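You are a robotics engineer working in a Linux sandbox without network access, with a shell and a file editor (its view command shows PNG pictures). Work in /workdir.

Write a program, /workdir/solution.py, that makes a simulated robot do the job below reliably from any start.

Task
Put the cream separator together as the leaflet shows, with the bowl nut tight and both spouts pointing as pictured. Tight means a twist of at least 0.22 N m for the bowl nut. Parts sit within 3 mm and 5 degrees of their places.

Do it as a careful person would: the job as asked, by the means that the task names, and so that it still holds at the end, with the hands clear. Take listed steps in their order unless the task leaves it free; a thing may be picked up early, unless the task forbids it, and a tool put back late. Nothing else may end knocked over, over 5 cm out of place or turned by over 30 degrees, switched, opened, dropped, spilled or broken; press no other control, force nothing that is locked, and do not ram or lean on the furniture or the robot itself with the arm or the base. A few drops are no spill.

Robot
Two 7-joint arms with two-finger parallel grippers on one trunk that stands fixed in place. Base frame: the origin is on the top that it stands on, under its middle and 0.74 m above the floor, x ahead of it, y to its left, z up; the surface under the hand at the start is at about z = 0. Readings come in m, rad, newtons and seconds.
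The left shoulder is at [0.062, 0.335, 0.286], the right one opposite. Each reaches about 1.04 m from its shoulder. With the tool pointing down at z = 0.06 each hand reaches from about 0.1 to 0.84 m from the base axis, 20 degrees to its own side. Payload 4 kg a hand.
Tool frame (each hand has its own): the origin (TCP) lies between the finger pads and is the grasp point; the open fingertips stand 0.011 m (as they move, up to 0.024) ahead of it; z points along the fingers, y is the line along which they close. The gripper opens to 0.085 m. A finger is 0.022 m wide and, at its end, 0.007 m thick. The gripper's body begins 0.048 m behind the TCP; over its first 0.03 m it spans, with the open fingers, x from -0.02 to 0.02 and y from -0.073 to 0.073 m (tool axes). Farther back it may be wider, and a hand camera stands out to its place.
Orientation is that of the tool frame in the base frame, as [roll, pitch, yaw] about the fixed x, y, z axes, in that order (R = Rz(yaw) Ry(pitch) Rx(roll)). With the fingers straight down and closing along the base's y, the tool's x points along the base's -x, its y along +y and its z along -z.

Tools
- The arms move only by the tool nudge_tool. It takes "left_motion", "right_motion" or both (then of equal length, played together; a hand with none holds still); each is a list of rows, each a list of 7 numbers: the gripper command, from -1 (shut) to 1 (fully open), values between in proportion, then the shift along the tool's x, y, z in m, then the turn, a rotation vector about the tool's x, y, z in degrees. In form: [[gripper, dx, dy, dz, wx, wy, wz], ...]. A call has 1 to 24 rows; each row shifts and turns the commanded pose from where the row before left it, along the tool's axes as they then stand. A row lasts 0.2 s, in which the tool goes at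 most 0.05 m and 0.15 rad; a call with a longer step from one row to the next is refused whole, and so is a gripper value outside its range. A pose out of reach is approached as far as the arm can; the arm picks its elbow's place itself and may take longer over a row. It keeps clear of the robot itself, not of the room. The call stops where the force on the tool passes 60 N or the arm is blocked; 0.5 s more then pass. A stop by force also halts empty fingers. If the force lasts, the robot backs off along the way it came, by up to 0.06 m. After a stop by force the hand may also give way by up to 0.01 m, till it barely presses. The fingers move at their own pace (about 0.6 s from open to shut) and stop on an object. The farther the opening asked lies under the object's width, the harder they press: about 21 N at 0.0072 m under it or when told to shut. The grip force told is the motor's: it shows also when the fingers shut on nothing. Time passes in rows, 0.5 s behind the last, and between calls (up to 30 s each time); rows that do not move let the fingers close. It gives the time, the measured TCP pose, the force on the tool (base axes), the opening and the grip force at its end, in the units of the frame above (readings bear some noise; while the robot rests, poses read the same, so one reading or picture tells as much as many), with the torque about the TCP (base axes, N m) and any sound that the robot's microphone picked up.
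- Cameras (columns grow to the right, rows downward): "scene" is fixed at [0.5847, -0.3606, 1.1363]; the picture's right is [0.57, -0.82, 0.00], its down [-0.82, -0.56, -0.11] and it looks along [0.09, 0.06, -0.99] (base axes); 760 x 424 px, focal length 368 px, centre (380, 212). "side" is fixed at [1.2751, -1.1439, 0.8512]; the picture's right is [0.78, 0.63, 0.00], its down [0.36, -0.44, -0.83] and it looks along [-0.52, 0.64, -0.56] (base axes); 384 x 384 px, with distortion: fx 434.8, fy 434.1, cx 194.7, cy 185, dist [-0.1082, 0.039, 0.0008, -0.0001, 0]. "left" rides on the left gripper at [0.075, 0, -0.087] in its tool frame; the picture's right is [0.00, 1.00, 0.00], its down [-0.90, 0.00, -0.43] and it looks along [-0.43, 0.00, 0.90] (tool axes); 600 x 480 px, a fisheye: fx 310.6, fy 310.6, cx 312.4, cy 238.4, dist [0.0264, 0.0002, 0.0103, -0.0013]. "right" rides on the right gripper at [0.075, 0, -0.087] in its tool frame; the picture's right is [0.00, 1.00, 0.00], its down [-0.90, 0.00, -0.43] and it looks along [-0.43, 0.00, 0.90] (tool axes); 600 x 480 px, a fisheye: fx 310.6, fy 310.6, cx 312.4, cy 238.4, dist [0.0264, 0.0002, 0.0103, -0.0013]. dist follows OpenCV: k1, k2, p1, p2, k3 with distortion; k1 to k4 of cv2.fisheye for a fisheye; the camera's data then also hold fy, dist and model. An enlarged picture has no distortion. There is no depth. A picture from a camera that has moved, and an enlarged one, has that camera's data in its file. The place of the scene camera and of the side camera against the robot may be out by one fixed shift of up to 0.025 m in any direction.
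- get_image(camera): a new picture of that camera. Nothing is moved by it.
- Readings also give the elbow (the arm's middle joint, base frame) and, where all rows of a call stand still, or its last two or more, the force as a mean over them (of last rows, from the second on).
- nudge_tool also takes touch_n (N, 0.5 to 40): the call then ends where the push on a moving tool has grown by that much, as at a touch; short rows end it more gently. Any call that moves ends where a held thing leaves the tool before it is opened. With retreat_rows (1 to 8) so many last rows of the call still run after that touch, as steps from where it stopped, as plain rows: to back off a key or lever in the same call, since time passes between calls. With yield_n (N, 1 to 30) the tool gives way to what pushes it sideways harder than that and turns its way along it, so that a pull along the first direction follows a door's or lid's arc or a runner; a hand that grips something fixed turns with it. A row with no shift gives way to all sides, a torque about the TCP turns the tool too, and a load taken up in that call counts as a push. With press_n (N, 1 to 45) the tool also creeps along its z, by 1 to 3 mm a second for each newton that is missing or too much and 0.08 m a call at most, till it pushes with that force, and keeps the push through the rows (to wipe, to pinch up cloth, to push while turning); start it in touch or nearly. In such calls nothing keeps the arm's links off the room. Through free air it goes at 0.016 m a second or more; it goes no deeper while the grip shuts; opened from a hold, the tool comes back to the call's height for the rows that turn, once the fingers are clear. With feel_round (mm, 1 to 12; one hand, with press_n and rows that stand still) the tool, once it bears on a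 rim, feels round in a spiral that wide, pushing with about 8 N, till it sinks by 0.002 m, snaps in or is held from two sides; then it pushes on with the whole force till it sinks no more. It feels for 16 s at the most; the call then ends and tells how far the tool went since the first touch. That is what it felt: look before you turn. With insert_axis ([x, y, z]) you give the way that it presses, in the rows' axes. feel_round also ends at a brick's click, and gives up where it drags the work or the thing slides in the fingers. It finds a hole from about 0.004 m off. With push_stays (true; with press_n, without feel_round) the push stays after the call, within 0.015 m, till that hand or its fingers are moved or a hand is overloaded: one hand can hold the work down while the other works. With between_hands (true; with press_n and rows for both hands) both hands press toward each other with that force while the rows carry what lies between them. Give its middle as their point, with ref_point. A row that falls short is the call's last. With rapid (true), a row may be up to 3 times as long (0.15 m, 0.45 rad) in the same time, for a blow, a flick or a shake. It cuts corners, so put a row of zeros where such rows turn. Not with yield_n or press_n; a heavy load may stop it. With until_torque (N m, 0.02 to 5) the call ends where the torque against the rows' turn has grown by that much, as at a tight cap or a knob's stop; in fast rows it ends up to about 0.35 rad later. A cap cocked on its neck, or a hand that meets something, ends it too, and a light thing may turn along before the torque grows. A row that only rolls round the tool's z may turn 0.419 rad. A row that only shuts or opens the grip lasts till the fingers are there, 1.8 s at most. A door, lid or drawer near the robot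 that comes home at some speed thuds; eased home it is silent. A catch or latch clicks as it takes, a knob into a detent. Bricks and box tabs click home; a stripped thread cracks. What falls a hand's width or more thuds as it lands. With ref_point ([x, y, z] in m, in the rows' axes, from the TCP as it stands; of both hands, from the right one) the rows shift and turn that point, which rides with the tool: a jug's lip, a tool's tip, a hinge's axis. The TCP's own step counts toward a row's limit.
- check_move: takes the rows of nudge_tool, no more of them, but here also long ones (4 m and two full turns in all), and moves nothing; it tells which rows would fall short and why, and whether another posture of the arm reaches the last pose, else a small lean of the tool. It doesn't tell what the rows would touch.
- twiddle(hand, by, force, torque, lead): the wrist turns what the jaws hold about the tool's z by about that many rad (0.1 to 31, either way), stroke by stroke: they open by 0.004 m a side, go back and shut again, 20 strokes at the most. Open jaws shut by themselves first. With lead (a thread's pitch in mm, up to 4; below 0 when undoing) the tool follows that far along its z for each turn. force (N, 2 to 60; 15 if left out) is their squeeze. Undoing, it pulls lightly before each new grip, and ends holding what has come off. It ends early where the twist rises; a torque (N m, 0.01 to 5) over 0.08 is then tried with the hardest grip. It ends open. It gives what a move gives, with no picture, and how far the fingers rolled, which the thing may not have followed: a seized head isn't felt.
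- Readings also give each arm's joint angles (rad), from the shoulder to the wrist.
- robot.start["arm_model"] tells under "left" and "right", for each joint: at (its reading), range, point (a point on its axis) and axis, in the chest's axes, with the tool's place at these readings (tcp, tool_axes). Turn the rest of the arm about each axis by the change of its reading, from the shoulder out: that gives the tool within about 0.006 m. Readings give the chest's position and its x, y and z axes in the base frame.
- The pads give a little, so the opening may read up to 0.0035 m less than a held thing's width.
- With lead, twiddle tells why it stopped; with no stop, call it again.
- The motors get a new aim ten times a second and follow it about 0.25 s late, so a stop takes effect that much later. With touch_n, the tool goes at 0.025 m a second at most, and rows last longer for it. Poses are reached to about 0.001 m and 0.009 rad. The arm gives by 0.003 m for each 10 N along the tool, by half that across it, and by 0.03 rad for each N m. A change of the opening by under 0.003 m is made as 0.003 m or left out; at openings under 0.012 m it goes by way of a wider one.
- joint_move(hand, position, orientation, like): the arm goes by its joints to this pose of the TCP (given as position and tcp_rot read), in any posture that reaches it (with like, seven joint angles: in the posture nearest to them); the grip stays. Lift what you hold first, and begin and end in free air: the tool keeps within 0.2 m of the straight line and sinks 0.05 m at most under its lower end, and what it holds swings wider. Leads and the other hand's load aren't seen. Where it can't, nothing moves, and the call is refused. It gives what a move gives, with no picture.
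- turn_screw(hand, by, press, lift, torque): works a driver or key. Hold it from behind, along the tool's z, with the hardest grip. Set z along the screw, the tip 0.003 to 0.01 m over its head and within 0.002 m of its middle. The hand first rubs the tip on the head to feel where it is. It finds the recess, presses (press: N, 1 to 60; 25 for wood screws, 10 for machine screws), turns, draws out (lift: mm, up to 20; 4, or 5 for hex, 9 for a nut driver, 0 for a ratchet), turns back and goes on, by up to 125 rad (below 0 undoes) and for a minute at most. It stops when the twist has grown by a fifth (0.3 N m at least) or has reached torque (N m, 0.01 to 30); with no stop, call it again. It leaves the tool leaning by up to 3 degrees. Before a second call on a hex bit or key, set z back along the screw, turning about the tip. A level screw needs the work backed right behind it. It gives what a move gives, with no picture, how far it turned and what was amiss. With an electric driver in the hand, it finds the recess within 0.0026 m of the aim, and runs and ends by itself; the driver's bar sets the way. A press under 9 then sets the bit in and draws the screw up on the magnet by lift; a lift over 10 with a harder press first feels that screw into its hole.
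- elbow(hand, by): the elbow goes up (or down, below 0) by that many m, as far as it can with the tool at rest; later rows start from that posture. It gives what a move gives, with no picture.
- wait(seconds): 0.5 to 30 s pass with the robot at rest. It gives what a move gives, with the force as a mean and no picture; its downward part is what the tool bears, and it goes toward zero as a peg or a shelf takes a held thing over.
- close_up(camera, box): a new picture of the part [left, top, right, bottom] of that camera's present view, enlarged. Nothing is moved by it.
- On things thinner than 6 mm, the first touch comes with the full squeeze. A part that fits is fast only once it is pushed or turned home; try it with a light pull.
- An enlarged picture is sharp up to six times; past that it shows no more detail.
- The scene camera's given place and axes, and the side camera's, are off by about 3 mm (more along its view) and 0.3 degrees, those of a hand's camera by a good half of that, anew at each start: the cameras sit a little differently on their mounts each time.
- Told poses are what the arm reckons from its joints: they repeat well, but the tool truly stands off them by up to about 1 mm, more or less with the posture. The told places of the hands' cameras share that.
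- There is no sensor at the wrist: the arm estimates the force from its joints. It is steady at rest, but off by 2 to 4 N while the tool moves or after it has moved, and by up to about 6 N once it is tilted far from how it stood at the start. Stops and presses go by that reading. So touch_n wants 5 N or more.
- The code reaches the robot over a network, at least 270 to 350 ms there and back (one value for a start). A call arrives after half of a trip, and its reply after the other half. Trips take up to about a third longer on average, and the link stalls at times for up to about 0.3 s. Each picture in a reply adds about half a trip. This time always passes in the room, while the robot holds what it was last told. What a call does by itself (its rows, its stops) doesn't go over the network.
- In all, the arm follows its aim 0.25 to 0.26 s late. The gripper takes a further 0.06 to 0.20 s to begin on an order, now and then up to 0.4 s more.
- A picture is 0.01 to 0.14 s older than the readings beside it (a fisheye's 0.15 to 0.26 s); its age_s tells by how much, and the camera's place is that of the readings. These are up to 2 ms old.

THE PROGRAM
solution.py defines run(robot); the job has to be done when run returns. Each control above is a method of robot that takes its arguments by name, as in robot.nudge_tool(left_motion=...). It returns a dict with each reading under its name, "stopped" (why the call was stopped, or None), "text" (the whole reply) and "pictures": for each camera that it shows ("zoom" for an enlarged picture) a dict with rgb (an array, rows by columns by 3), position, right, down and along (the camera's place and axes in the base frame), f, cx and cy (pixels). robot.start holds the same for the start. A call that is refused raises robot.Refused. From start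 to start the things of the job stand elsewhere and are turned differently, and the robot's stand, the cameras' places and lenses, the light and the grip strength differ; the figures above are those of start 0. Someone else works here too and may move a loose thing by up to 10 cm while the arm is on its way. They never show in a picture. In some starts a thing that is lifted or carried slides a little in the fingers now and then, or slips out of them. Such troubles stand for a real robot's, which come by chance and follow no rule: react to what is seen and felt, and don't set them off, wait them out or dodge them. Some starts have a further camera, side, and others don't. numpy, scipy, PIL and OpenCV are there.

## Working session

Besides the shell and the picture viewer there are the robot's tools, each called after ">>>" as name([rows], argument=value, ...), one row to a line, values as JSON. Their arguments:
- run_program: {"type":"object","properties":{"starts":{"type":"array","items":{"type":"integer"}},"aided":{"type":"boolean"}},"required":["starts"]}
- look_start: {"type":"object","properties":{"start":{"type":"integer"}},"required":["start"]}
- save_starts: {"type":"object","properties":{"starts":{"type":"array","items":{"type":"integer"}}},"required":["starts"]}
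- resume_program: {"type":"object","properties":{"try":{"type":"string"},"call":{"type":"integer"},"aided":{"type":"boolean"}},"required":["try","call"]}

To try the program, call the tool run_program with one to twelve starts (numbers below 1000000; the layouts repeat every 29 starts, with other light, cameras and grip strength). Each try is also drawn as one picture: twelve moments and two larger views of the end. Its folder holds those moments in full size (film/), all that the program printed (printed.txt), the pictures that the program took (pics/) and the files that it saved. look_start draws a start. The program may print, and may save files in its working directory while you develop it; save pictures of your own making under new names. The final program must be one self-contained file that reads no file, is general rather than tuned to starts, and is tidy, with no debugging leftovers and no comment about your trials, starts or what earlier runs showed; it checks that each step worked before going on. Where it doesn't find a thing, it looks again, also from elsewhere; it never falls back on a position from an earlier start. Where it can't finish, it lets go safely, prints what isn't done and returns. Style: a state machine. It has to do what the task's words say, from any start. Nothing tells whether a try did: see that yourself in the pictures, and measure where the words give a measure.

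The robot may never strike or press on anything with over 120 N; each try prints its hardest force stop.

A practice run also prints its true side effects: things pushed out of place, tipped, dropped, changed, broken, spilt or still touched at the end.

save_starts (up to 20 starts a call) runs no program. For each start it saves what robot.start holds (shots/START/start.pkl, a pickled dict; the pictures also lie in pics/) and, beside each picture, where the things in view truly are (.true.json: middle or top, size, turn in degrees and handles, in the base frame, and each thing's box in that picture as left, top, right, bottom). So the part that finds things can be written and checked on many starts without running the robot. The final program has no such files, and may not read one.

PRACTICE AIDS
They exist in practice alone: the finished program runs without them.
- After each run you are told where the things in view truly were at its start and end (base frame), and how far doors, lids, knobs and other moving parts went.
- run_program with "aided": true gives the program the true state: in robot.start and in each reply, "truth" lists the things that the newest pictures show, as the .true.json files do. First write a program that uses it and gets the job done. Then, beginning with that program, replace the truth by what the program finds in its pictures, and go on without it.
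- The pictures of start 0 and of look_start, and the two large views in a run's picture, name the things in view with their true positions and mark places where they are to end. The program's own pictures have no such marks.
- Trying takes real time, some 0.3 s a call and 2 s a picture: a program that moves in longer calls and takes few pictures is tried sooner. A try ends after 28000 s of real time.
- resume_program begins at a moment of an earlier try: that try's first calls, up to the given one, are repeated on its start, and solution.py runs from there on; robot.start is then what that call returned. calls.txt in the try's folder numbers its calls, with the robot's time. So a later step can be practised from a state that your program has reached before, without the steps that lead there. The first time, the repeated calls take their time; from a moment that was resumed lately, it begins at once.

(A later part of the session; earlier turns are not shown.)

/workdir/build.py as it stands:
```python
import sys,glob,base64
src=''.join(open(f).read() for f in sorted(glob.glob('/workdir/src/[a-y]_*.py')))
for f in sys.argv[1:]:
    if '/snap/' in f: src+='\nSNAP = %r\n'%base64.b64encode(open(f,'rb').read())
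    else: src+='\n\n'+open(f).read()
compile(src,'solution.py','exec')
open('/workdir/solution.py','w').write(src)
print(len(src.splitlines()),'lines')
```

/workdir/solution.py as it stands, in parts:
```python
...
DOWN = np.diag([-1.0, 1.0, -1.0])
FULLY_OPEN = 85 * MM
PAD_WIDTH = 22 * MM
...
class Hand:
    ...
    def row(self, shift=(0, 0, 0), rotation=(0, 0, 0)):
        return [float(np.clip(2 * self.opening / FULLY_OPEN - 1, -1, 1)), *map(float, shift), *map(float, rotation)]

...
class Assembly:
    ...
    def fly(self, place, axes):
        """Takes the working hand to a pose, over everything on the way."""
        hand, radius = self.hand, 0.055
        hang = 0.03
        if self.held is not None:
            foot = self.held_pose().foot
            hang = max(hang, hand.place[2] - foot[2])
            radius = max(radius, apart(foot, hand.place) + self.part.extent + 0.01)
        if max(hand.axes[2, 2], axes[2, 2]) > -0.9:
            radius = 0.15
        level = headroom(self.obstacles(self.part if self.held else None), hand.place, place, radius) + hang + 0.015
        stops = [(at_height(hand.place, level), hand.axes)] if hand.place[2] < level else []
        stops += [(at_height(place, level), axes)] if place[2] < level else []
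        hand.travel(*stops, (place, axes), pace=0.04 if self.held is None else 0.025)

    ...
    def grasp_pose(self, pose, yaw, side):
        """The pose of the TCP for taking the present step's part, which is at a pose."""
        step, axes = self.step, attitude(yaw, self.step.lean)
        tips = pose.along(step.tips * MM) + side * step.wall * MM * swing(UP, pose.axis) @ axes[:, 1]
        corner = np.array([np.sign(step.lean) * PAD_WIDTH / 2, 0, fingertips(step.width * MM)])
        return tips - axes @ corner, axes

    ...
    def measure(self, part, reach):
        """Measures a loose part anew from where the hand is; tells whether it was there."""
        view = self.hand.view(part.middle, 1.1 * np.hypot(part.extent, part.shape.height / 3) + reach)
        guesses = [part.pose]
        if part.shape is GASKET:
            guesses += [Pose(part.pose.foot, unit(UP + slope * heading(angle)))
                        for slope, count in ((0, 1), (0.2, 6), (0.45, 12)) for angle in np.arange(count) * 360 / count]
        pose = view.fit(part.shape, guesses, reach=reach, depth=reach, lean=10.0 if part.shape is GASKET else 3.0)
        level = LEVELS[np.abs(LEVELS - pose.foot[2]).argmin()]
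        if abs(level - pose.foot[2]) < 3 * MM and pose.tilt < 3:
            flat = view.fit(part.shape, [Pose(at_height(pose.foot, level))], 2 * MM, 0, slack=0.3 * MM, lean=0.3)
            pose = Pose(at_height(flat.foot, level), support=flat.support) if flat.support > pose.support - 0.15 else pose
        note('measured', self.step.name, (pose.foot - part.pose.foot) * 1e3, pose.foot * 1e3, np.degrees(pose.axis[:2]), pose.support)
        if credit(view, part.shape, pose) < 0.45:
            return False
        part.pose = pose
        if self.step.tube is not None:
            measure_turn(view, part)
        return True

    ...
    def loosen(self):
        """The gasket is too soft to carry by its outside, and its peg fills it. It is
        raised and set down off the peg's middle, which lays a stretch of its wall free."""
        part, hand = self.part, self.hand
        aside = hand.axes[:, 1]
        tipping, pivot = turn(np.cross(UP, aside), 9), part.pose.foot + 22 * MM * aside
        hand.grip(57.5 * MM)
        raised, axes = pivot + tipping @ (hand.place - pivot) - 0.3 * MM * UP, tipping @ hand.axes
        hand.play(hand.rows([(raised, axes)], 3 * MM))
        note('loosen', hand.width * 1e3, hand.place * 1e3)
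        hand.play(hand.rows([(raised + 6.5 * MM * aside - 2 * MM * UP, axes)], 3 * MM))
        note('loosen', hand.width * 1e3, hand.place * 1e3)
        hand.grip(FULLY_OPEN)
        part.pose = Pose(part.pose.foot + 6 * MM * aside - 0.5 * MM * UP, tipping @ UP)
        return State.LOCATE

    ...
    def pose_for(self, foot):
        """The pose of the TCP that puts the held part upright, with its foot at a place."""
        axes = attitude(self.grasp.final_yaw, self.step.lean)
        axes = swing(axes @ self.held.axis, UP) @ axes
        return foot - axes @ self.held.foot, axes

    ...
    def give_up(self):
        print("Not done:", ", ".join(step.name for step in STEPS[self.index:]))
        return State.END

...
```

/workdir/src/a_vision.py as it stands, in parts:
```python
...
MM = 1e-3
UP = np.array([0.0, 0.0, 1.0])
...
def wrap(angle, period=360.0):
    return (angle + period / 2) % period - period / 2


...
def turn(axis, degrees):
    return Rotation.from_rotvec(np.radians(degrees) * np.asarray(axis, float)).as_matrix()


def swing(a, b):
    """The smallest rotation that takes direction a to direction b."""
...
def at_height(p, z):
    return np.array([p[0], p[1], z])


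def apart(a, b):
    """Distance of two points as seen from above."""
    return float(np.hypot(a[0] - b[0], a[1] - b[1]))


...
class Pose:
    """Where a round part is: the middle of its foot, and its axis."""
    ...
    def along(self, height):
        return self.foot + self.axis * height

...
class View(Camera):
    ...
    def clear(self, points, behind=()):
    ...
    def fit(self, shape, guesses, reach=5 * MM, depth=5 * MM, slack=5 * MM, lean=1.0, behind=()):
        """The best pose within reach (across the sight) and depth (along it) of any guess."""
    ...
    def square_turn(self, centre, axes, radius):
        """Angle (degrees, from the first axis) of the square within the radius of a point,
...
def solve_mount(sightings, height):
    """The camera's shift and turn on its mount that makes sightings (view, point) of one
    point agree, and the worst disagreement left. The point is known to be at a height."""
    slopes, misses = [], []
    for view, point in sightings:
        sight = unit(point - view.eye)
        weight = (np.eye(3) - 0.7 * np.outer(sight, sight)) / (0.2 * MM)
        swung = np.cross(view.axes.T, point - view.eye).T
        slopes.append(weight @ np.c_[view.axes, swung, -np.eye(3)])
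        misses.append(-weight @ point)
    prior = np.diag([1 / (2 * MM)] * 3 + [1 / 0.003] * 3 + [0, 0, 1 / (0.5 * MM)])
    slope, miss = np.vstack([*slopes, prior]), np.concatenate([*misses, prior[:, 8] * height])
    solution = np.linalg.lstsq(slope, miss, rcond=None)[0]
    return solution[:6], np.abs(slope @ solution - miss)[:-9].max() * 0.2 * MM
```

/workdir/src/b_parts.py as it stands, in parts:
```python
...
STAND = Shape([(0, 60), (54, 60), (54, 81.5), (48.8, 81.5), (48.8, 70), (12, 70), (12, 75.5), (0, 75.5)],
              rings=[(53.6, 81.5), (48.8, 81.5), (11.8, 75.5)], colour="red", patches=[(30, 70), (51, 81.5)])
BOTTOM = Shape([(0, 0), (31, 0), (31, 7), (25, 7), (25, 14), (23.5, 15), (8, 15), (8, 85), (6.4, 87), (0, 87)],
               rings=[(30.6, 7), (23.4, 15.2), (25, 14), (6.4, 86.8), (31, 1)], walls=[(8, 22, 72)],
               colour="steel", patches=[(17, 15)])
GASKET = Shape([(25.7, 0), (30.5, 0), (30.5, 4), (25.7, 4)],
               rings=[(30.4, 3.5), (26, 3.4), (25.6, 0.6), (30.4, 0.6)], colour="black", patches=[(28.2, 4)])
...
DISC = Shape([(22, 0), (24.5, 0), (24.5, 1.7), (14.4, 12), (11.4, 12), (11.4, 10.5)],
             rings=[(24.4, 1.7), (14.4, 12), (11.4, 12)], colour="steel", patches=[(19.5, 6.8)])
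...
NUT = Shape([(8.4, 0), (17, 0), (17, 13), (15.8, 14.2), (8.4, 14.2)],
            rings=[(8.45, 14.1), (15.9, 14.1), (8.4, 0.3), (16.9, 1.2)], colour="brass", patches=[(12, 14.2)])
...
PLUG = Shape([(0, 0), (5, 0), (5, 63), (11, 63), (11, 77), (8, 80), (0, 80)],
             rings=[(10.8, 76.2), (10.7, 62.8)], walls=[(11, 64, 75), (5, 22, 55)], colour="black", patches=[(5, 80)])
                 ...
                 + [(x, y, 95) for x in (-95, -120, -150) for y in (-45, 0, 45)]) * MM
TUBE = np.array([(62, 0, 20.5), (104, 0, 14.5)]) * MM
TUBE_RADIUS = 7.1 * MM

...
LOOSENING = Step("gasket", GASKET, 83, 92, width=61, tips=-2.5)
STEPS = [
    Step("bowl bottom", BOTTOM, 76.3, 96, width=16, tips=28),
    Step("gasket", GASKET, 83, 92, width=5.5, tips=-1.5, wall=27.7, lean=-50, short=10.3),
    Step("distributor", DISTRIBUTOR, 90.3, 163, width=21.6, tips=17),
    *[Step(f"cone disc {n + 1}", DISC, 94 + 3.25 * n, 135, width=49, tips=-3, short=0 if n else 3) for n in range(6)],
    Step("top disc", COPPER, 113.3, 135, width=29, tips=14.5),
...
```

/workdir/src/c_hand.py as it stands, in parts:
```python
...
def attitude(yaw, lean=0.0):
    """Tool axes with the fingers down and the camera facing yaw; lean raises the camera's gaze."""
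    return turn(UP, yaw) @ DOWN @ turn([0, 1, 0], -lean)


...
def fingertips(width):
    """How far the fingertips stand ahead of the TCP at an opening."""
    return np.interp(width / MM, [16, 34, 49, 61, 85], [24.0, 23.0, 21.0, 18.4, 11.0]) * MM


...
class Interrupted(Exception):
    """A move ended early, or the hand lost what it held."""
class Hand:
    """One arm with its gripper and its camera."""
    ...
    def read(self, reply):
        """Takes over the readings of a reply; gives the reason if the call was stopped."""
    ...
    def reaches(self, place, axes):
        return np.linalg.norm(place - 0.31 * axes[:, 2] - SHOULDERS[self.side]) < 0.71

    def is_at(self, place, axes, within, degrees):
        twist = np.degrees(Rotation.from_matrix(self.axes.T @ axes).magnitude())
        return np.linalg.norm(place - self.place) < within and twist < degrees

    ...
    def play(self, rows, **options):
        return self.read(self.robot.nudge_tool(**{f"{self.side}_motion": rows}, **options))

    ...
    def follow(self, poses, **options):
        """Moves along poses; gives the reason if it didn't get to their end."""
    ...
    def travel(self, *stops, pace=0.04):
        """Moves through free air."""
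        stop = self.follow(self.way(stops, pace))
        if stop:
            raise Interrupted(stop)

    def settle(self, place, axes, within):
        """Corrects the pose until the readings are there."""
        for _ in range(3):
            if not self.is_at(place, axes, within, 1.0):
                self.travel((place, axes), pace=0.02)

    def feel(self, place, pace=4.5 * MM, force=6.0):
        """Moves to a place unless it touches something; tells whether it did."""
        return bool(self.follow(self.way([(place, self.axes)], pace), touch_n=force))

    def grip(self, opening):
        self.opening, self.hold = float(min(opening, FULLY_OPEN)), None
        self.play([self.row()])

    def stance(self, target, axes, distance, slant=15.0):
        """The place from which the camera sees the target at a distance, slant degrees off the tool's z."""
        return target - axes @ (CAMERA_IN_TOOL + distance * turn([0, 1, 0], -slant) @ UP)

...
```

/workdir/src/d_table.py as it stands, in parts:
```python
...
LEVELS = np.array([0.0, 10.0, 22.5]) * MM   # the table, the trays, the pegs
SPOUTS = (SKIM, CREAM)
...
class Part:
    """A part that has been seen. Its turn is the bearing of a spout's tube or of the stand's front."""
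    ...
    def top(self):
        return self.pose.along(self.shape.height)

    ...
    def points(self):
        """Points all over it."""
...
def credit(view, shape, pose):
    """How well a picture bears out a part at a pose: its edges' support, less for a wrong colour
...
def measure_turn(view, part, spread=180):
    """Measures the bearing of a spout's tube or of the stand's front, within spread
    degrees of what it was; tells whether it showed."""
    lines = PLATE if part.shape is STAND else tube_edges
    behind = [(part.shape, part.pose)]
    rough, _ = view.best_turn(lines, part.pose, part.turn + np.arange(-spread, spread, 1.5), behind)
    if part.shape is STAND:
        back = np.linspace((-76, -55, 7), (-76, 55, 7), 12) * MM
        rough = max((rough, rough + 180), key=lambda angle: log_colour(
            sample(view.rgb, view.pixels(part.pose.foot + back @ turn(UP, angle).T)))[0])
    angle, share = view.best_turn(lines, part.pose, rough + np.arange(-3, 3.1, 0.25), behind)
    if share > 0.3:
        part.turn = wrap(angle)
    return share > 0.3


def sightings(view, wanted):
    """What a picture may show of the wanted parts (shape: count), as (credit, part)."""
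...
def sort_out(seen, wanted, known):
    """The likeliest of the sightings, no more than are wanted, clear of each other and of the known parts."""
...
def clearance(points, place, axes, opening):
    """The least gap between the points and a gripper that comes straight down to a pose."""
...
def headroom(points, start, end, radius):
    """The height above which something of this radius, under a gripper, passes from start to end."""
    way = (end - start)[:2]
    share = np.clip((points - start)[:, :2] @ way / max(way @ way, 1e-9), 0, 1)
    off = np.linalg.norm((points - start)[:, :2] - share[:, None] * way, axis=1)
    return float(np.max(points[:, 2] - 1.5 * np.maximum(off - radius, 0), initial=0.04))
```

```bash
cd /workdir && sed -i 's/TUBE = np.array(\[(62, 0, 20.5), (104, 0, 14.5)\]) \* MM/TUBE = np.array([(62, 0, 20.5), (104, 0, 14)]) * MM/; s/TUBE_RADIUS = 7.1 \* MM/TUBE_RADIUS = 7.5 * MM/' src/b_parts.py && sed -i 's/rough + np.arange(-3, 3.1, 0.25)/rough + np.arange(-11, 11, 0.25)/' src/d_table.py
cat > src/e_job.py <<'E'


# ----------------------------------------------------------- state machine

PARKS = {"right": (np.array([0.48, -0.50, 0.36]), attitude(135)), "left": (np.array([0.40, 0.40, 0.36]), attitude(135))}
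POSTURES = {"right": [0.53, 0.33, 1.13, 1.45, -0.3, 1.55, -2.56], "left": [0.36, 0.66, -0.38, 0.99, 0.23, 1.53, 2.46]}
LOOKOUTS = [("right", -0.62), ("right", -0.41), ("right", -0.19), ("left", 0.0), ("left", 0.21)]
YAWS = range(15, 276, 15)
LEANING_YAWS = range(150, 181, 15)
NUT_TORQUE = 0.35
THREAD_PITCH = 2.0
PATIENCE = 9        # how often a state may be entered for one part


class State(Enum):
    PREPARE = auto()
    SURVEY = auto()
    CALIBRATE = auto()
    CHOOSE = auto()
    SEARCH = auto()
    LOCATE = auto()
    APPROACH = auto()
    LOOSEN = auto()
    PICK = auto()
    SET_DOWN = auto()
    READ_SOCKET = auto()
    CARRY = auto()
    ALIGN = auto()
    INSERT = auto()
    TIGHTEN = auto()
    RELEASE = auto()
    VERIFY = auto()
    RECOVER = auto()
    GIVE_UP = auto()
    FINISH = auto()
    END = auto()


@dataclass
class Grasp:
    """How a hand takes a part (side: which stretch of a wall), and its yaw when it puts the part down."""
    hand: Hand
    yaw: float
    side: int
    final_yaw: float


class Assembly:
    """The job. Each state is a method of its name that gives the next state."""

    def __init__(self, robot):
        self.robot = robot
        self.right, self.left = Hand(robot, "right"), Hand(robot, "left")
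        self.hand = self.right
        self.loose, self.built = [], []
        self.spots = []         # flat places on which parts have stood
        self.index = 0          # the step at hand
        self.part = self.grasp = None
        self.held = None        # the part's pose in the tool's frame
        self.key = 0.0          # the turn of its tube or socket from the hand's yaw
        self.failed = None      # the state that was interrupted
        self.tries = Counter()
        self.bad_yaws = []

    def run(self, state=State.PREPARE):
        while state is not State.END:
            self.tries[state] += 1
            if self.tries[State.GIVE_UP] > 3:
                break
            if self.tries[state] > PATIENCE:
                self.tries[State.GIVE_UP] += 1
                state = State.GIVE_UP
            try:
                state = getattr(self, state.name.lower())()
            except (Interrupted, self.robot.Refused):
                self.failed, state = self.failed if state is State.RECOVER else state, State.RECOVER
        missing = [step.name for step in STEPS[self.index:]]
        print("Not done: " + ", ".join(missing) if missing else "The separator is assembled.")

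    # -- what is where

    @property
    def step(self):
        step, part = STEPS[self.index], self.part
        on_peg = step.shape is GASKET and part in self.loose and part.pose.foot[2] == LEVELS[2]
        return LOOSENING if on_peg else step

    @property
    def stand(self):
        return self.built[0]

    @property
    def guide(self):
        return next(part for part in self.built if part.shape is self.step.guide)

    @property
    def wanted(self):
        """How many parts of each shape should still lie about."""
        return Counter([STAND] * (not self.built) + [step.shape for step in STEPS[self.index:]])

    def obstacles(self, but=None):
        return np.vstack([part.points() for part in self.built + self.loose if part is not but] + [np.zeros((1, 3))])

    def on_axis(self, height):
        """The place on the stand's axis at a height (mm) above the table."""
        return at_height(self.guide.pose.foot, height * MM)

    def hover(self):
        """The place of the held part's foot just above all that is built."""
        seat = self.on_axis(0)
        return at_height(seat, headroom(self.obstacles(), seat, seat, self.part.extent) + 0.014)

    def held_pose(self):
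        return Pose(self.hand.place + self.hand.axes @ self.held.foot, self.hand.axes @ self.held.axis)

    def shortfall(self):
        """How far the held part is above the end of its way."""
        return self.held_pose().foot[2] - (self.step.seat + self.step.short) * MM

    def is_seated(self, pose):
        step = self.step
        rise = pose.foot[2] - step.seat * MM
        lowest = -1.9 * MM if step.shape is DISC and self.tries[State.SEARCH] else -4 * MM
        return (pose.support > 0.45 and apart(pose.foot, self.guide.pose.foot) < 3 * MM and rise > lowest
                and rise + step.shape.radius * np.sin(np.radians(pose.tilt)) < 4.5 * MM)

    def tube_error(self, turned):
        return wrap(self.stand.turn + self.step.tube - turned)

    # -- moving about

    def use(self, hand):
        if hand is not self.hand:
            self.fly(*PARKS[self.hand.side])
            self.hand = hand

    def fly(self, place, axes):
        """Takes the working hand to a pose, over everything on the way."""
        hand, radius, hang = self.hand, 0.055, 0.03
        if self.held:
            foot = self.held_pose().foot
            hang = max(hang, hand.place[2] - foot[2])
            radius = max(radius, apart(foot, hand.place) + self.part.extent + 0.01)
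        if max(hand.axes[2, 2], axes[2, 2]) > -0.9:
            radius = 0.15
        level = headroom(self.obstacles(), hand.place, place, radius) + hang + 0.014
        stops = [(at_height(hand.place, level), hand.axes)] if hand.place[2] < level else []
        stops += [(at_height(place, level), axes)] if place[2] < level - 3 * MM else []
        hand.travel(*stops, (place, axes), pace=0.025 if self.held else 0.04)

    def rise(self):
        """Takes the working hand straight up, out of what is around it."""
        hand = self.hand
        level = max(headroom(self.obstacles(), hand.place, hand.place, 0.055) + 0.04, hand.place[2] + 0.02)
        hand.travel((at_height(hand.place, min(level, 0.42)), hand.axes), pace=0.012)

    def let_go(self):
        self.held = None
        self.hand.grip((self.step.width + 11) * MM)
        self.rise()
        self.hand.opening = FULLY_OPEN

    def grasp_pose(self, pose, yaw, side):
        """The pose of the TCP for taking the present step's part, which is at a pose."""
        step, frame = self.step, swing(UP, pose.axis)
        axes = attitude(yaw, step.lean) if step.lean or pose.tilt < 4 else frame @ attitude(yaw)
        tips = pose.along(step.tips * MM) + side * step.wall * MM * frame @ attitude(yaw)[:, 1]
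        corner = np.array([np.sign(step.lean) * PAD_WIDTH / 2, 0, fingertips(step.width * MM)])
        return tips - axes @ corner, axes

    def pose_for(self, foot):
        """The pose of the TCP that puts the held part upright, with its foot at a place."""
        axes = attitude(self.grasp.final_yaw, self.step.lean)
        axes = swing(axes @ self.held.axis, UP) @ axes
        return foot - axes @ self.held.foot, axes

    def plan(self, hand):
        """The hand's grasp of the part with the most room, among those that it can bring to the stand."""
        step, part, options = self.step, self.part, []
        others = self.obstacles(part)
        for yaw in LEANING_YAWS if step.shape is GASKET else YAWS:
            final = 145 if step.lean else yaw
            if step.tube is not None and hand is self.right:
                final = wrap(yaw + self.tube_error(part.turn) - 145) + 145
            for side in (1, -1) if step.wall else (0,):
                place, axes = self.grasp_pose(part.pose, yaw, side)
                if hand.reaches(place + 0.08 * UP, axes) and YAWS[0] <= final <= YAWS[-1]:
                    slope = part.pose.axis @ attitude(yaw)[:, 1]
                    merit = (min(clearance(others, place, axes, (step.width + 16) * MM), 0.012)
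                             - 0.1 * (side * slope if side else abs(slope))
                             - 0.006 * sum(abs(yaw - bad) < 25 for bad in self.bad_yaws)
                             - 2e-5 * (abs(final - 180) + abs(final - yaw)))
                    options.append((merit, Grasp(hand, yaw, side, final)))
        return max(options, key=lambda option: option[0], default=(0, None))[1]

    def free_spot(self):
        """A flat place within the right hand's reach, with the most room for the held part."""
        part, others = self.part, self.obstacles()

        def room(spot):
            own = part.points() - part.pose.foot + spot.pose.foot
            return min(np.hypot(*(others - point)[:, :2].T).min() for point in own)

        spots = [spot for spot in self.spots if spot.shape.radius >= min(part.shape.radius, 0.05)
                 and self.right.reaches(spot.pose.along(0.12), DOWN)]
        return max(spots, key=room, default=part).pose.foot

    # -- looking

    def picture_of(self, part, margin):
        return self.hand.view(part.middle, 1.1 * np.hypot(part.extent, part.shape.height / 3) + margin)

    def look_at(self, part, yaw, distance=0.14, margin=8 * MM):
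        """Goes above a part and takes a picture of it."""
        axes = attitude(yaw)
        place = self.hand.stance(part.top, axes, max(distance, 2.0 * part.extent))
        place[2] = max(place[2], headroom(self.obstacles(), place, place, 0.055) + 0.04)
        self.fly(place, axes)
        return self.picture_of(part, margin)

    def scan(self, lookout, yaw):
        """What may be seen of the wanted parts on a stretch of the table."""
        side, y = lookout
        self.use(self.right if side == "right" else self.left)
        self.fly(self.hand.stance(np.array([0.55, y, 0]), attitude(yaw), 0.42, 5), attitude(yaw))
        return [sighting for x in (0.45, 0.65)
                for sighting in sightings(self.hand.view(np.array([x, y, 0.02]), 0.17), self.wanted)]

    def measure(self, part):
        """Measures a loose part anew from where the hand is; tells whether it was there."""
        shape, view = part.shape, self.picture_of(part, 12 * MM)
        pose = view.fit(shape, [part.pose], reach=12 * MM, depth=15 * MM, lean=3.0)
        if shape is GASKET or pose.support < 0.6:
            tipped = view.fit(shape, part.pose.tipped(0), reach=12 * MM, depth=12 * MM, lean=10.0)
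            pose = max(pose, tipped, key=lambda pose: pose.support)
        level = LEVELS[np.abs(LEVELS - pose.foot[2]).argmin()]
        if abs(level - pose.foot[2]) < 3 * MM and pose.tilt < 3:
            flat = view.fit(shape, [Pose(at_height(pose.foot, level))], 2 * MM, 0, slack=0.3 * MM, lean=0.3)
            if flat.support > pose.support - 0.15:
                pose = Pose(at_height(flat.foot, level), support=flat.support)
        if credit(view, shape, pose) < 0.45:
            return False
        part.pose = pose
        if shape in SPOUTS:
            measure_turn(view, part)
        return True

    def measure_guide(self):
        """Measures the part that the held one is centred on; tells whether it showed."""
        guide = self.guide
        behind = [(part.shape, part.pose) for part in self.built if part is not guide]
        behind.append((self.part.shape, self.held_pose()))
        view = self.hand.view(guide.top, guide.shape.radius + 0.012)
        pose = view.fit(guide.shape, [guide.pose], depth=0, slack=1.5 * MM, lean=0.5, behind=behind)
        if pose.support > 0.5:
            guide.pose = pose
        return pose.support > 0.3

    def follow_stand(self):
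        """Looks for the stand round about its last place, in case it has been moved."""
        guide = self.guide
        self.hand.travel((at_height(self.hand.place, max(self.hand.place[2], guide.top[2] + 0.16)), self.hand.axes))
        view = self.hand.view(guide.top, 0.16)
        pose = view.fit(guide.shape, [guide.pose], reach=0.11, depth=0.02, slack=1.5 * MM, lean=0.5)
        if pose.support > 0.5:
            shift = at_height(pose.foot - guide.pose.foot, 0)
            for part in self.built:
                part.pose = replace(part.pose, foot=part.pose.foot + shift)
        return pose.support > 0.5

    # -- states

    def prepare(self):
        """Raises both hands and brings the arms into the postures that the work needs."""
        for hand in (self.right, self.left):
            hand.follow(hand.way([(at_height(hand.place, max(hand.place[2], 0.38)), hand.axes)], 0.04))
            if abs(hand.joints[6] - POSTURES[hand.side][6]) > 2 or self.tries[State.PREPARE] > 1:
                self.unwind(hand)
        self.left.travel(PARKS["left"])
        return State.SURVEY

    def unwind(self, hand):
        hand.read(self.robot.joint_move(hand=hand.side, position=at_height(PARKS[hand.side][0], 0.40).tolist(),
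                                        orientation=[np.pi, 0, np.pi], like=POSTURES[hand.side]))

    def survey(self):
        """Finds the stand and the parts."""
        yaw = 90 if self.tries[State.SURVEY] % 2 else 180
        found = sort_out([sighting for lookout in LOOKOUTS for sighting in self.scan(lookout, yaw)], self.wanted, [])
        if not any(part.shape is STAND for part in found):
            return State.SURVEY
        self.built = [part for part in found if part.shape is STAND]
        self.loose = [part for part in found if part.shape is not STAND]
        self.spots = [Part(part.shape, Pose(at_height(part.pose.foot, LEVELS[1]))) for part in self.loose
                      if part.pose.foot[2] < LEVELS[1] + 5 * MM and part.shape is not PLUG]
        return State.CALIBRATE

    def calibrate(self):
        """Looks at the stand from four sides, which tells how the camera sits on the right hand."""
        self.use(self.right)
        stand, seen = self.stand, []
        for yaw, distance in ((20, 0.18), (110, 0.18), (190, 0.29), (270, 0.18)):
            view = self.look_at(stand, yaw, distance)
            pose = view.fit(STAND, [stand.pose], reach=0.01, lean=0.3)
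            if pose.support > 0.4:
                seen.append((view, pose.along(STAND.height)))
        if len(seen) < 3:
            self.built = []
            return State.SURVEY
        self.right.mount += solve_mount(seen, STAND.height)
        for yaw in (270, 225, 180):
            view = self.look_at(stand, yaw, 0.2, margin=0.05)
            pose = view.fit(STAND, [stand.pose], reach=0.01, lean=0.3)
            if pose.support > 0.4:
                stand.pose = pose
                if measure_turn(view, stand):
                    return State.CHOOSE
        return State.CALIBRATE

    def choose(self):
        """Chooses the part for the step at hand."""
        if self.index == len(STEPS):
            return State.FINISH
        shape = STEPS[self.index].shape
        parts = [part for part in self.loose if part.shape is shape]
        self.part = min(parts, key=lambda part: apart(part.pose.foot, self.stand.pose.foot),
                        default=Part(shape, Pose(self.stand.pose.foot)))
        return State.LOCATE if parts else State.SEARCH

    def search(self):
        """Looks for a part that isn't where it was: first near there, then all over the table, then from elsewhere."""
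        lost, round_ = self.part, self.tries[State.SEARCH]
        self.loose = [part for part in self.loose if part is not lost]
        seen = [(0.5, part) for part in self.loose]
        for number, lookout in enumerate(sorted(LOOKOUTS, key=lambda lookout: abs(lookout[1] - lost.pose.foot[1]))):
            seen += self.scan(lookout, 90 if round_ % 2 else 180)
            self.loose = sort_out(seen, self.wanted, self.built)
            if number + 1 >= round_ and sum(part.shape is lost.shape for part in self.loose) == self.wanted[lost.shape]:
                return State.CHOOSE
        return State.VERIFY if self.tries[State.CARRY] and round_ == 1 else State.CHOOSE

    def locate(self):
        """Goes above the part, measures it and decides how to take it."""
        step, part = self.step, self.part
        self.grasp = self.plan(self.right) or self.plan(self.left)
        if not self.grasp:
            return State.GIVE_UP
        self.use(self.grasp.hand)
        hand, axes = self.hand, attitude(self.grasp.yaw)
        hand.opening = FULLY_OPEN
        height = 0.045 + 0.6 * step.wall * MM + 0.015 * min(self.tries[State.SEARCH], 2)
        self.fly(part.top + height * UP + self.grasp.side * step.wall * MM * axes[:, 1], axes)
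        if not self.measure(part):
            return State.SEARCH
        self.grasp = self.plan(hand)
        return State.APPROACH if self.grasp else State.LOCATE

    def approach(self):
        """Lowers the open fingers round the part, and checks that it is between them."""
        step, part, hand = self.step, self.part, self.hand
        place, axes = self.grasp_pose(part.pose, self.grasp.yaw, self.grasp.side)
        hand.opening = min((step.width + 14) * MM, FULLY_OPEN)
        above = place + UP * (part.shape.height - step.tips * MM + 0.012)
        if hand.is_at(above, axes, 0.08, 17):
            hand.travel((at_height(above, max(above[2], hand.place[2] - 0.01)), axes), (above, axes))
        else:
            self.fly(above, axes)
        hand.settle(above, axes, 2 * MM)
        if not hand.feel(place):
            hand.settle(place, axes, 1.2 * MM)
        if not hand.is_at(place, axes, 4 * MM, 3):
            raise Interrupted("something is in the fingers' way")
        if self.tries[State.APPROACH] % 3:
            view = self.picture_of(part, 5 * MM)
            pose = view.fit(part.shape, [part.pose], reach=6 * MM, depth=0, slack=2 * MM, lean=3.0)
            if pose.support < 0.35 or apart(pose.foot, part.pose.foot) > 3.5 * MM:
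                self.rise()
                return State.LOCATE
        return State.LOOSEN if step is LOOSENING else State.PICK

    def loosen(self):
        """The gasket is too soft to carry by its outside, and its peg fills it. It is
        raised and set down off the peg's middle, which lays a stretch of its wall free."""
        part, hand = self.part, self.hand
        aside = hand.axes[:, 1]
        tipping, pivot = turn(np.cross(UP, aside), 9), part.pose.foot + 22 * MM * aside
        hand.grip(57.5 * MM)
        raised, axes = pivot + tipping @ (hand.place - pivot) - 0.3 * MM * UP, tipping @ hand.axes
        for place in (raised, raised + 6.5 * MM * aside - 2 * MM * UP):
            hand.follow(hand.way([(place, axes)], 3 * MM))
        hand.grip(FULLY_OPEN)
        part.pose = Pose(part.pose.foot + 6 * MM * aside - 0.5 * MM * UP, tipping @ UP)
        return State.LOCATE

    def pick(self):
        """Shuts the fingers, checks their opening and lifts the part."""
        step, part, hand = self.step, self.part, self.hand
        hand.grip(0)
        if not max(step.width - 5, 1.5) * MM < hand.width < (step.width + 5) * MM:
            self.let_go()
            self.bad_yaws.append(self.grasp.yaw)
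            return State.LOCATE
        foot = (part.pose.foot - hand.place) @ hand.axes
        foot[1] = -self.grasp.side * step.wall * MM
        self.held, hand.hold = Pose(foot, part.pose.axis @ hand.axes), hand.width
        self.key = part.turn - hand.yaw
        self.loose.remove(part)
        hand.travel((hand.place + 0.03 * UP, hand.axes), pace=0.008)
        if hand is self.left:
            return State.SET_DOWN
        return State.READ_SOCKET if part.shape is BOTTOM else State.CARRY

    def set_down(self):
        """Sets the held part down: near the right hand if the left one has fetched it, else where it came from."""
        hand, part = self.hand, self.part
        foot = self.free_spot() if hand is self.left else part.pose.foot
        self.grasp.final_yaw = self.grasp.yaw
        place, axes = self.pose_for(foot)
        self.fly(place + 0.03 * UP, axes)
        hand.feel(place - 5 * MM * UP, 2.5 * MM)
        part.pose = Pose(foot)
        self.loose.append(part)
        self.let_go()
        return State.CHOOSE

    def read_socket(self):
        """Shows the bowl bottom's underside to the left camera, to see how its square socket is turned."""
        hand, other = self.right, self.left
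        self.fly(at_height(hand.place, 0.26), hand.axes)
        hand.travel((np.array([0.52, -0.30, 0.30]), attitude(90, 60)))
        readings = []
        for lean in (70, 80):
            guess, axes = self.held_pose(), attitude(270, lean)
            other.follow(other.way([(other.stance(guess.foot, axes, 0.20), axes)], 0.04))
            view = other.view(guess.foot, 0.045)
            pose = view.fit(BOTTOM, [guess], reach=0.01, depth=0.008)
            frame = swing(hand.axes @ -UP, pose.axis) @ hand.axes @ DOWN
            angle, clarity = view.square_turn(pose.foot, frame, 8 * MM)
            readings.append((clarity * pose.support, angle))
            if clarity > 0.6 and pose.support > 0.45:
                break
        other.travel(PARKS["left"])
        self.grasp.final_yaw = 180 + wrap(self.stand.turn - max(readings)[1], 90)
        hand.travel((hand.place, attitude(135)))
        return State.CARRY

    def carry(self):
        """Takes the part above the stand and measures where it has to go."""
        step, hand = self.step, self.hand
        if step.tube is not None:
            self.grasp.final_yaw += self.tube_error(self.key + self.grasp.final_yaw)
        place, axes = self.pose_for(self.hover())
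        if step.wall and not step.lean:
            place = at_height(hand.stance(self.guide.top, axes, 0.2, 6), place[2] + 0.01)
        self.fly(place, axes)
        if not self.measure_guide() and self.tries[State.CARRY] % 2 and self.follow_stand():
            return State.CARRY
        return State.ALIGN

    def align(self):
        """Measures how the part sits in the fingers, and sets it upright above its place."""
        step, hand = self.step, self.hand
        place, axes = self.pose_for(self.hover())
        if not hand.is_at(place, axes, 0.01, 5):
            hand.travel((at_height(place, hand.place[2]), axes), pace=0.02)
        seen = Part(step.shape, self.held_pose(), self.key + hand.yaw)
        view = self.picture_of(Part(step.shape, seen.pose), 6 * MM)
        pose = view.fit(step.shape, [seen.pose], reach=6 * MM, slack=2 * MM, lean=10.0 if step.lean else 3.0)
        if pose.support < 0.55:
            view = self.picture_of(seen, 20 * MM)
            slid = view.fit(step.shape, seen.pose.tipped(step.tips * MM), reach=15 * MM, depth=15 * MM, lean=10.0)
            pose = slid if slid.support > pose.support + 0.1 else pose
        if pose.support < 0.35:
            return State.SET_DOWN
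        self.held = Pose((pose.foot - hand.place) @ hand.axes, pose.axis @ hand.axes)
        seen.pose = pose
        if step.tube is not None and measure_turn(view, seen, spread=15):
            self.key = seen.turn - hand.yaw
            self.grasp.final_yaw += self.tube_error(self.key + self.grasp.final_yaw)
        place, axes = self.pose_for(self.hover())
        if np.degrees(np.arccos(-axes[2, 2])) > abs(step.lean) + 20:
            return State.SET_DOWN
        hand.travel((place, axes), pace=0.02)
        return State.INSERT

    def insert(self):
        """Lowers the part by touch. If it stops short, it is eased in, or else lifted and measured again."""
        step, hand = self.step, self.hand
        gate = self.pose_for(self.on_axis(step.gate + 4))
        end = self.pose_for(self.on_axis(step.seat + step.short - (0 if step.shape is GASKET else 7)))[0]
        if not hand.feel(gate[0]):
            hand.settle(*gate, 0.6 * MM)
            hand.feel(end, 2 * MM)
        if self.shortfall() > 4 * MM and not step.wall:
            self.ease_in(end)
        if self.shortfall() > 4 * MM:
            hand.travel((at_height(hand.place, self.pose_for(self.hover())[0][2]), hand.axes), pace=0.012)
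            if self.tries[State.INSERT] % 3 == 0:
                return State.SET_DOWN
            return State.READ_SOCKET if step.shape is BOTTOM and self.tries[State.INSERT] % 3 == 2 else State.CARRY
        return State.TIGHTEN if step.shape is NUT else State.RELEASE

    def ease_in(self, end):
        """Feels round for the opening, and turns the bowl bottom to and fro on its spindle."""
        hand = self.hand
        for roll in (0, 12, -24) if self.step.shape is BOTTOM else (0,):
            if self.shortfall() > 4 * MM:
                if roll:
                    steps = [hand.row(rotation=(0, 0, np.sign(roll) * 1.5))] * int(abs(roll) / 1.5)
                    hand.play(steps, press_n=6, until_torque=0.15)
                hand.play([hand.row()] * 3, press_n=10, feel_round=3)
                hand.feel(at_height(hand.place, end[2]), 2 * MM)

    def tighten(self):
        """Screws the nut down until its twist has risen to the torque."""
        hand = self.hand
        hand.hold = None
        for _ in range(6):
            stop = hand.read(self.robot.twiddle(hand=hand.side, by=31, lead=THREAD_PITCH, torque=NUT_TORQUE))
            if "torque asked for" in stop:
                return State.RELEASE
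        self.let_go()
        return State.GIVE_UP

    def release(self):
        self.part.pose = Pose(self.on_axis(self.step.seat))
        self.loose.append(self.part)
        self.let_go()
        return State.VERIFY

    def verify(self):
        """Checks that the part sits in its place. One that sits askew is taken off again."""
        step, part = self.step, self.part
        self.use(self.right)
        seat, found = Pose(self.on_axis(step.seat)), []
        post = [(other.shape, other.pose) for other in self.built if other.shape is BOTTOM]
        if part not in self.loose:
            self.loose.append(part)
        first = float(np.clip(self.hand.yaw, 60, 240))
        for yaw in (first, first + (80 if first < 160 else -80)):
            part.pose = seat
            view = self.look_at(part, yaw)
            pose = view.fit(part.shape, [seat], reach=8 * MM, depth=12 * MM, lean=5.0, behind=post)
            if pose.support < 0.6 or not self.is_seated(pose):
                higher = Pose(self.on_axis((step.seat + step.gate) / 2)).tipped(0)
                askew = view.fit(part.shape, higher, 12 * MM, (step.gate - step.seat + 10) * MM / 2, 0.02, 10.0, post)
                pose = askew if askew.support > pose.support + 0.1 else pose
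            part.pose = pose
            pointing = step.tube is None or (measure_turn(view, part) and abs(self.tube_error(part.turn)) < 3)
            if self.is_seated(pose) and pointing:
                part.pose = Pose(at_height(pose.foot, step.seat * MM))
                self.loose.remove(part)
                self.built.append(part)
                self.index += 1
                self.tries.clear()
                self.bad_yaws.clear()
                return State.CHOOSE
            found.append(pose)
        part.pose = max(found, key=lambda pose: pose.support)
        if part.pose.support < 0.45 or part.pose.foot[2] < (step.seat - 1.9) * MM:
            return State.SEARCH
        return State.GIVE_UP if self.tries[State.TIGHTEN] else State.LOCATE

    def recover(self):
        """After a move that ended early: draws back and tries again, or looks for a part that has slipped out."""
        hand = self.hand
        if self.held and not hand.hold:
            self.part.pose = self.held_pose()
            self.let_go()
            return State.VERIFY if apart(self.part.pose.foot, self.stand.pose.foot) < 0.02 else State.SEARCH
        self.rise()
        if self.held:
            return self.failed if self.failed in (State.SET_DOWN, State.READ_SOCKET, State.GIVE_UP) else State.CARRY
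        if self.tries[State.RECOVER] % 3 == 0:
            hand.travel((at_height(hand.place, 0.38), hand.axes))
            self.unwind(hand)
        if self.failed in (State.LOCATE, State.APPROACH, State.LOOSEN, State.PICK, State.SET_DOWN):
            self.bad_yaws.append(self.grasp.yaw)
            return State.CHOOSE
        return State.VERIFY if self.failed is State.RELEASE else self.failed

    def give_up(self):
        """Puts down what is in the hand."""
        if self.held:
            self.set_down()
        return State.FINISH

    def finish(self):
        """Takes the hand clear of the work."""
        self.fly(*PARKS[self.hand.side])
        return State.END


def run(robot):
    Assembly(robot).run()
E
python3 - <<'E'
p='/workdir/src/a_vision.py'; s=open(p).read()
s=s.replace('''    point agree, and the worst disagreement left. The point is known to be at a height."""''','''    point agree. The point is known to be at a height."""''')
s=s.replace('''    solution = np.linalg.lstsq(slope, miss, rcond=None)[0]
    return solution[:6], np.abs(slope @ solution - miss)[:-9].max() * 0.2 * MM''','''    return np.linalg.lstsq(slope, miss, rcond=None)[0][:6]''')
open(p,'w').write(s)
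E
python3 build.py
```

```text
1382 lines
```

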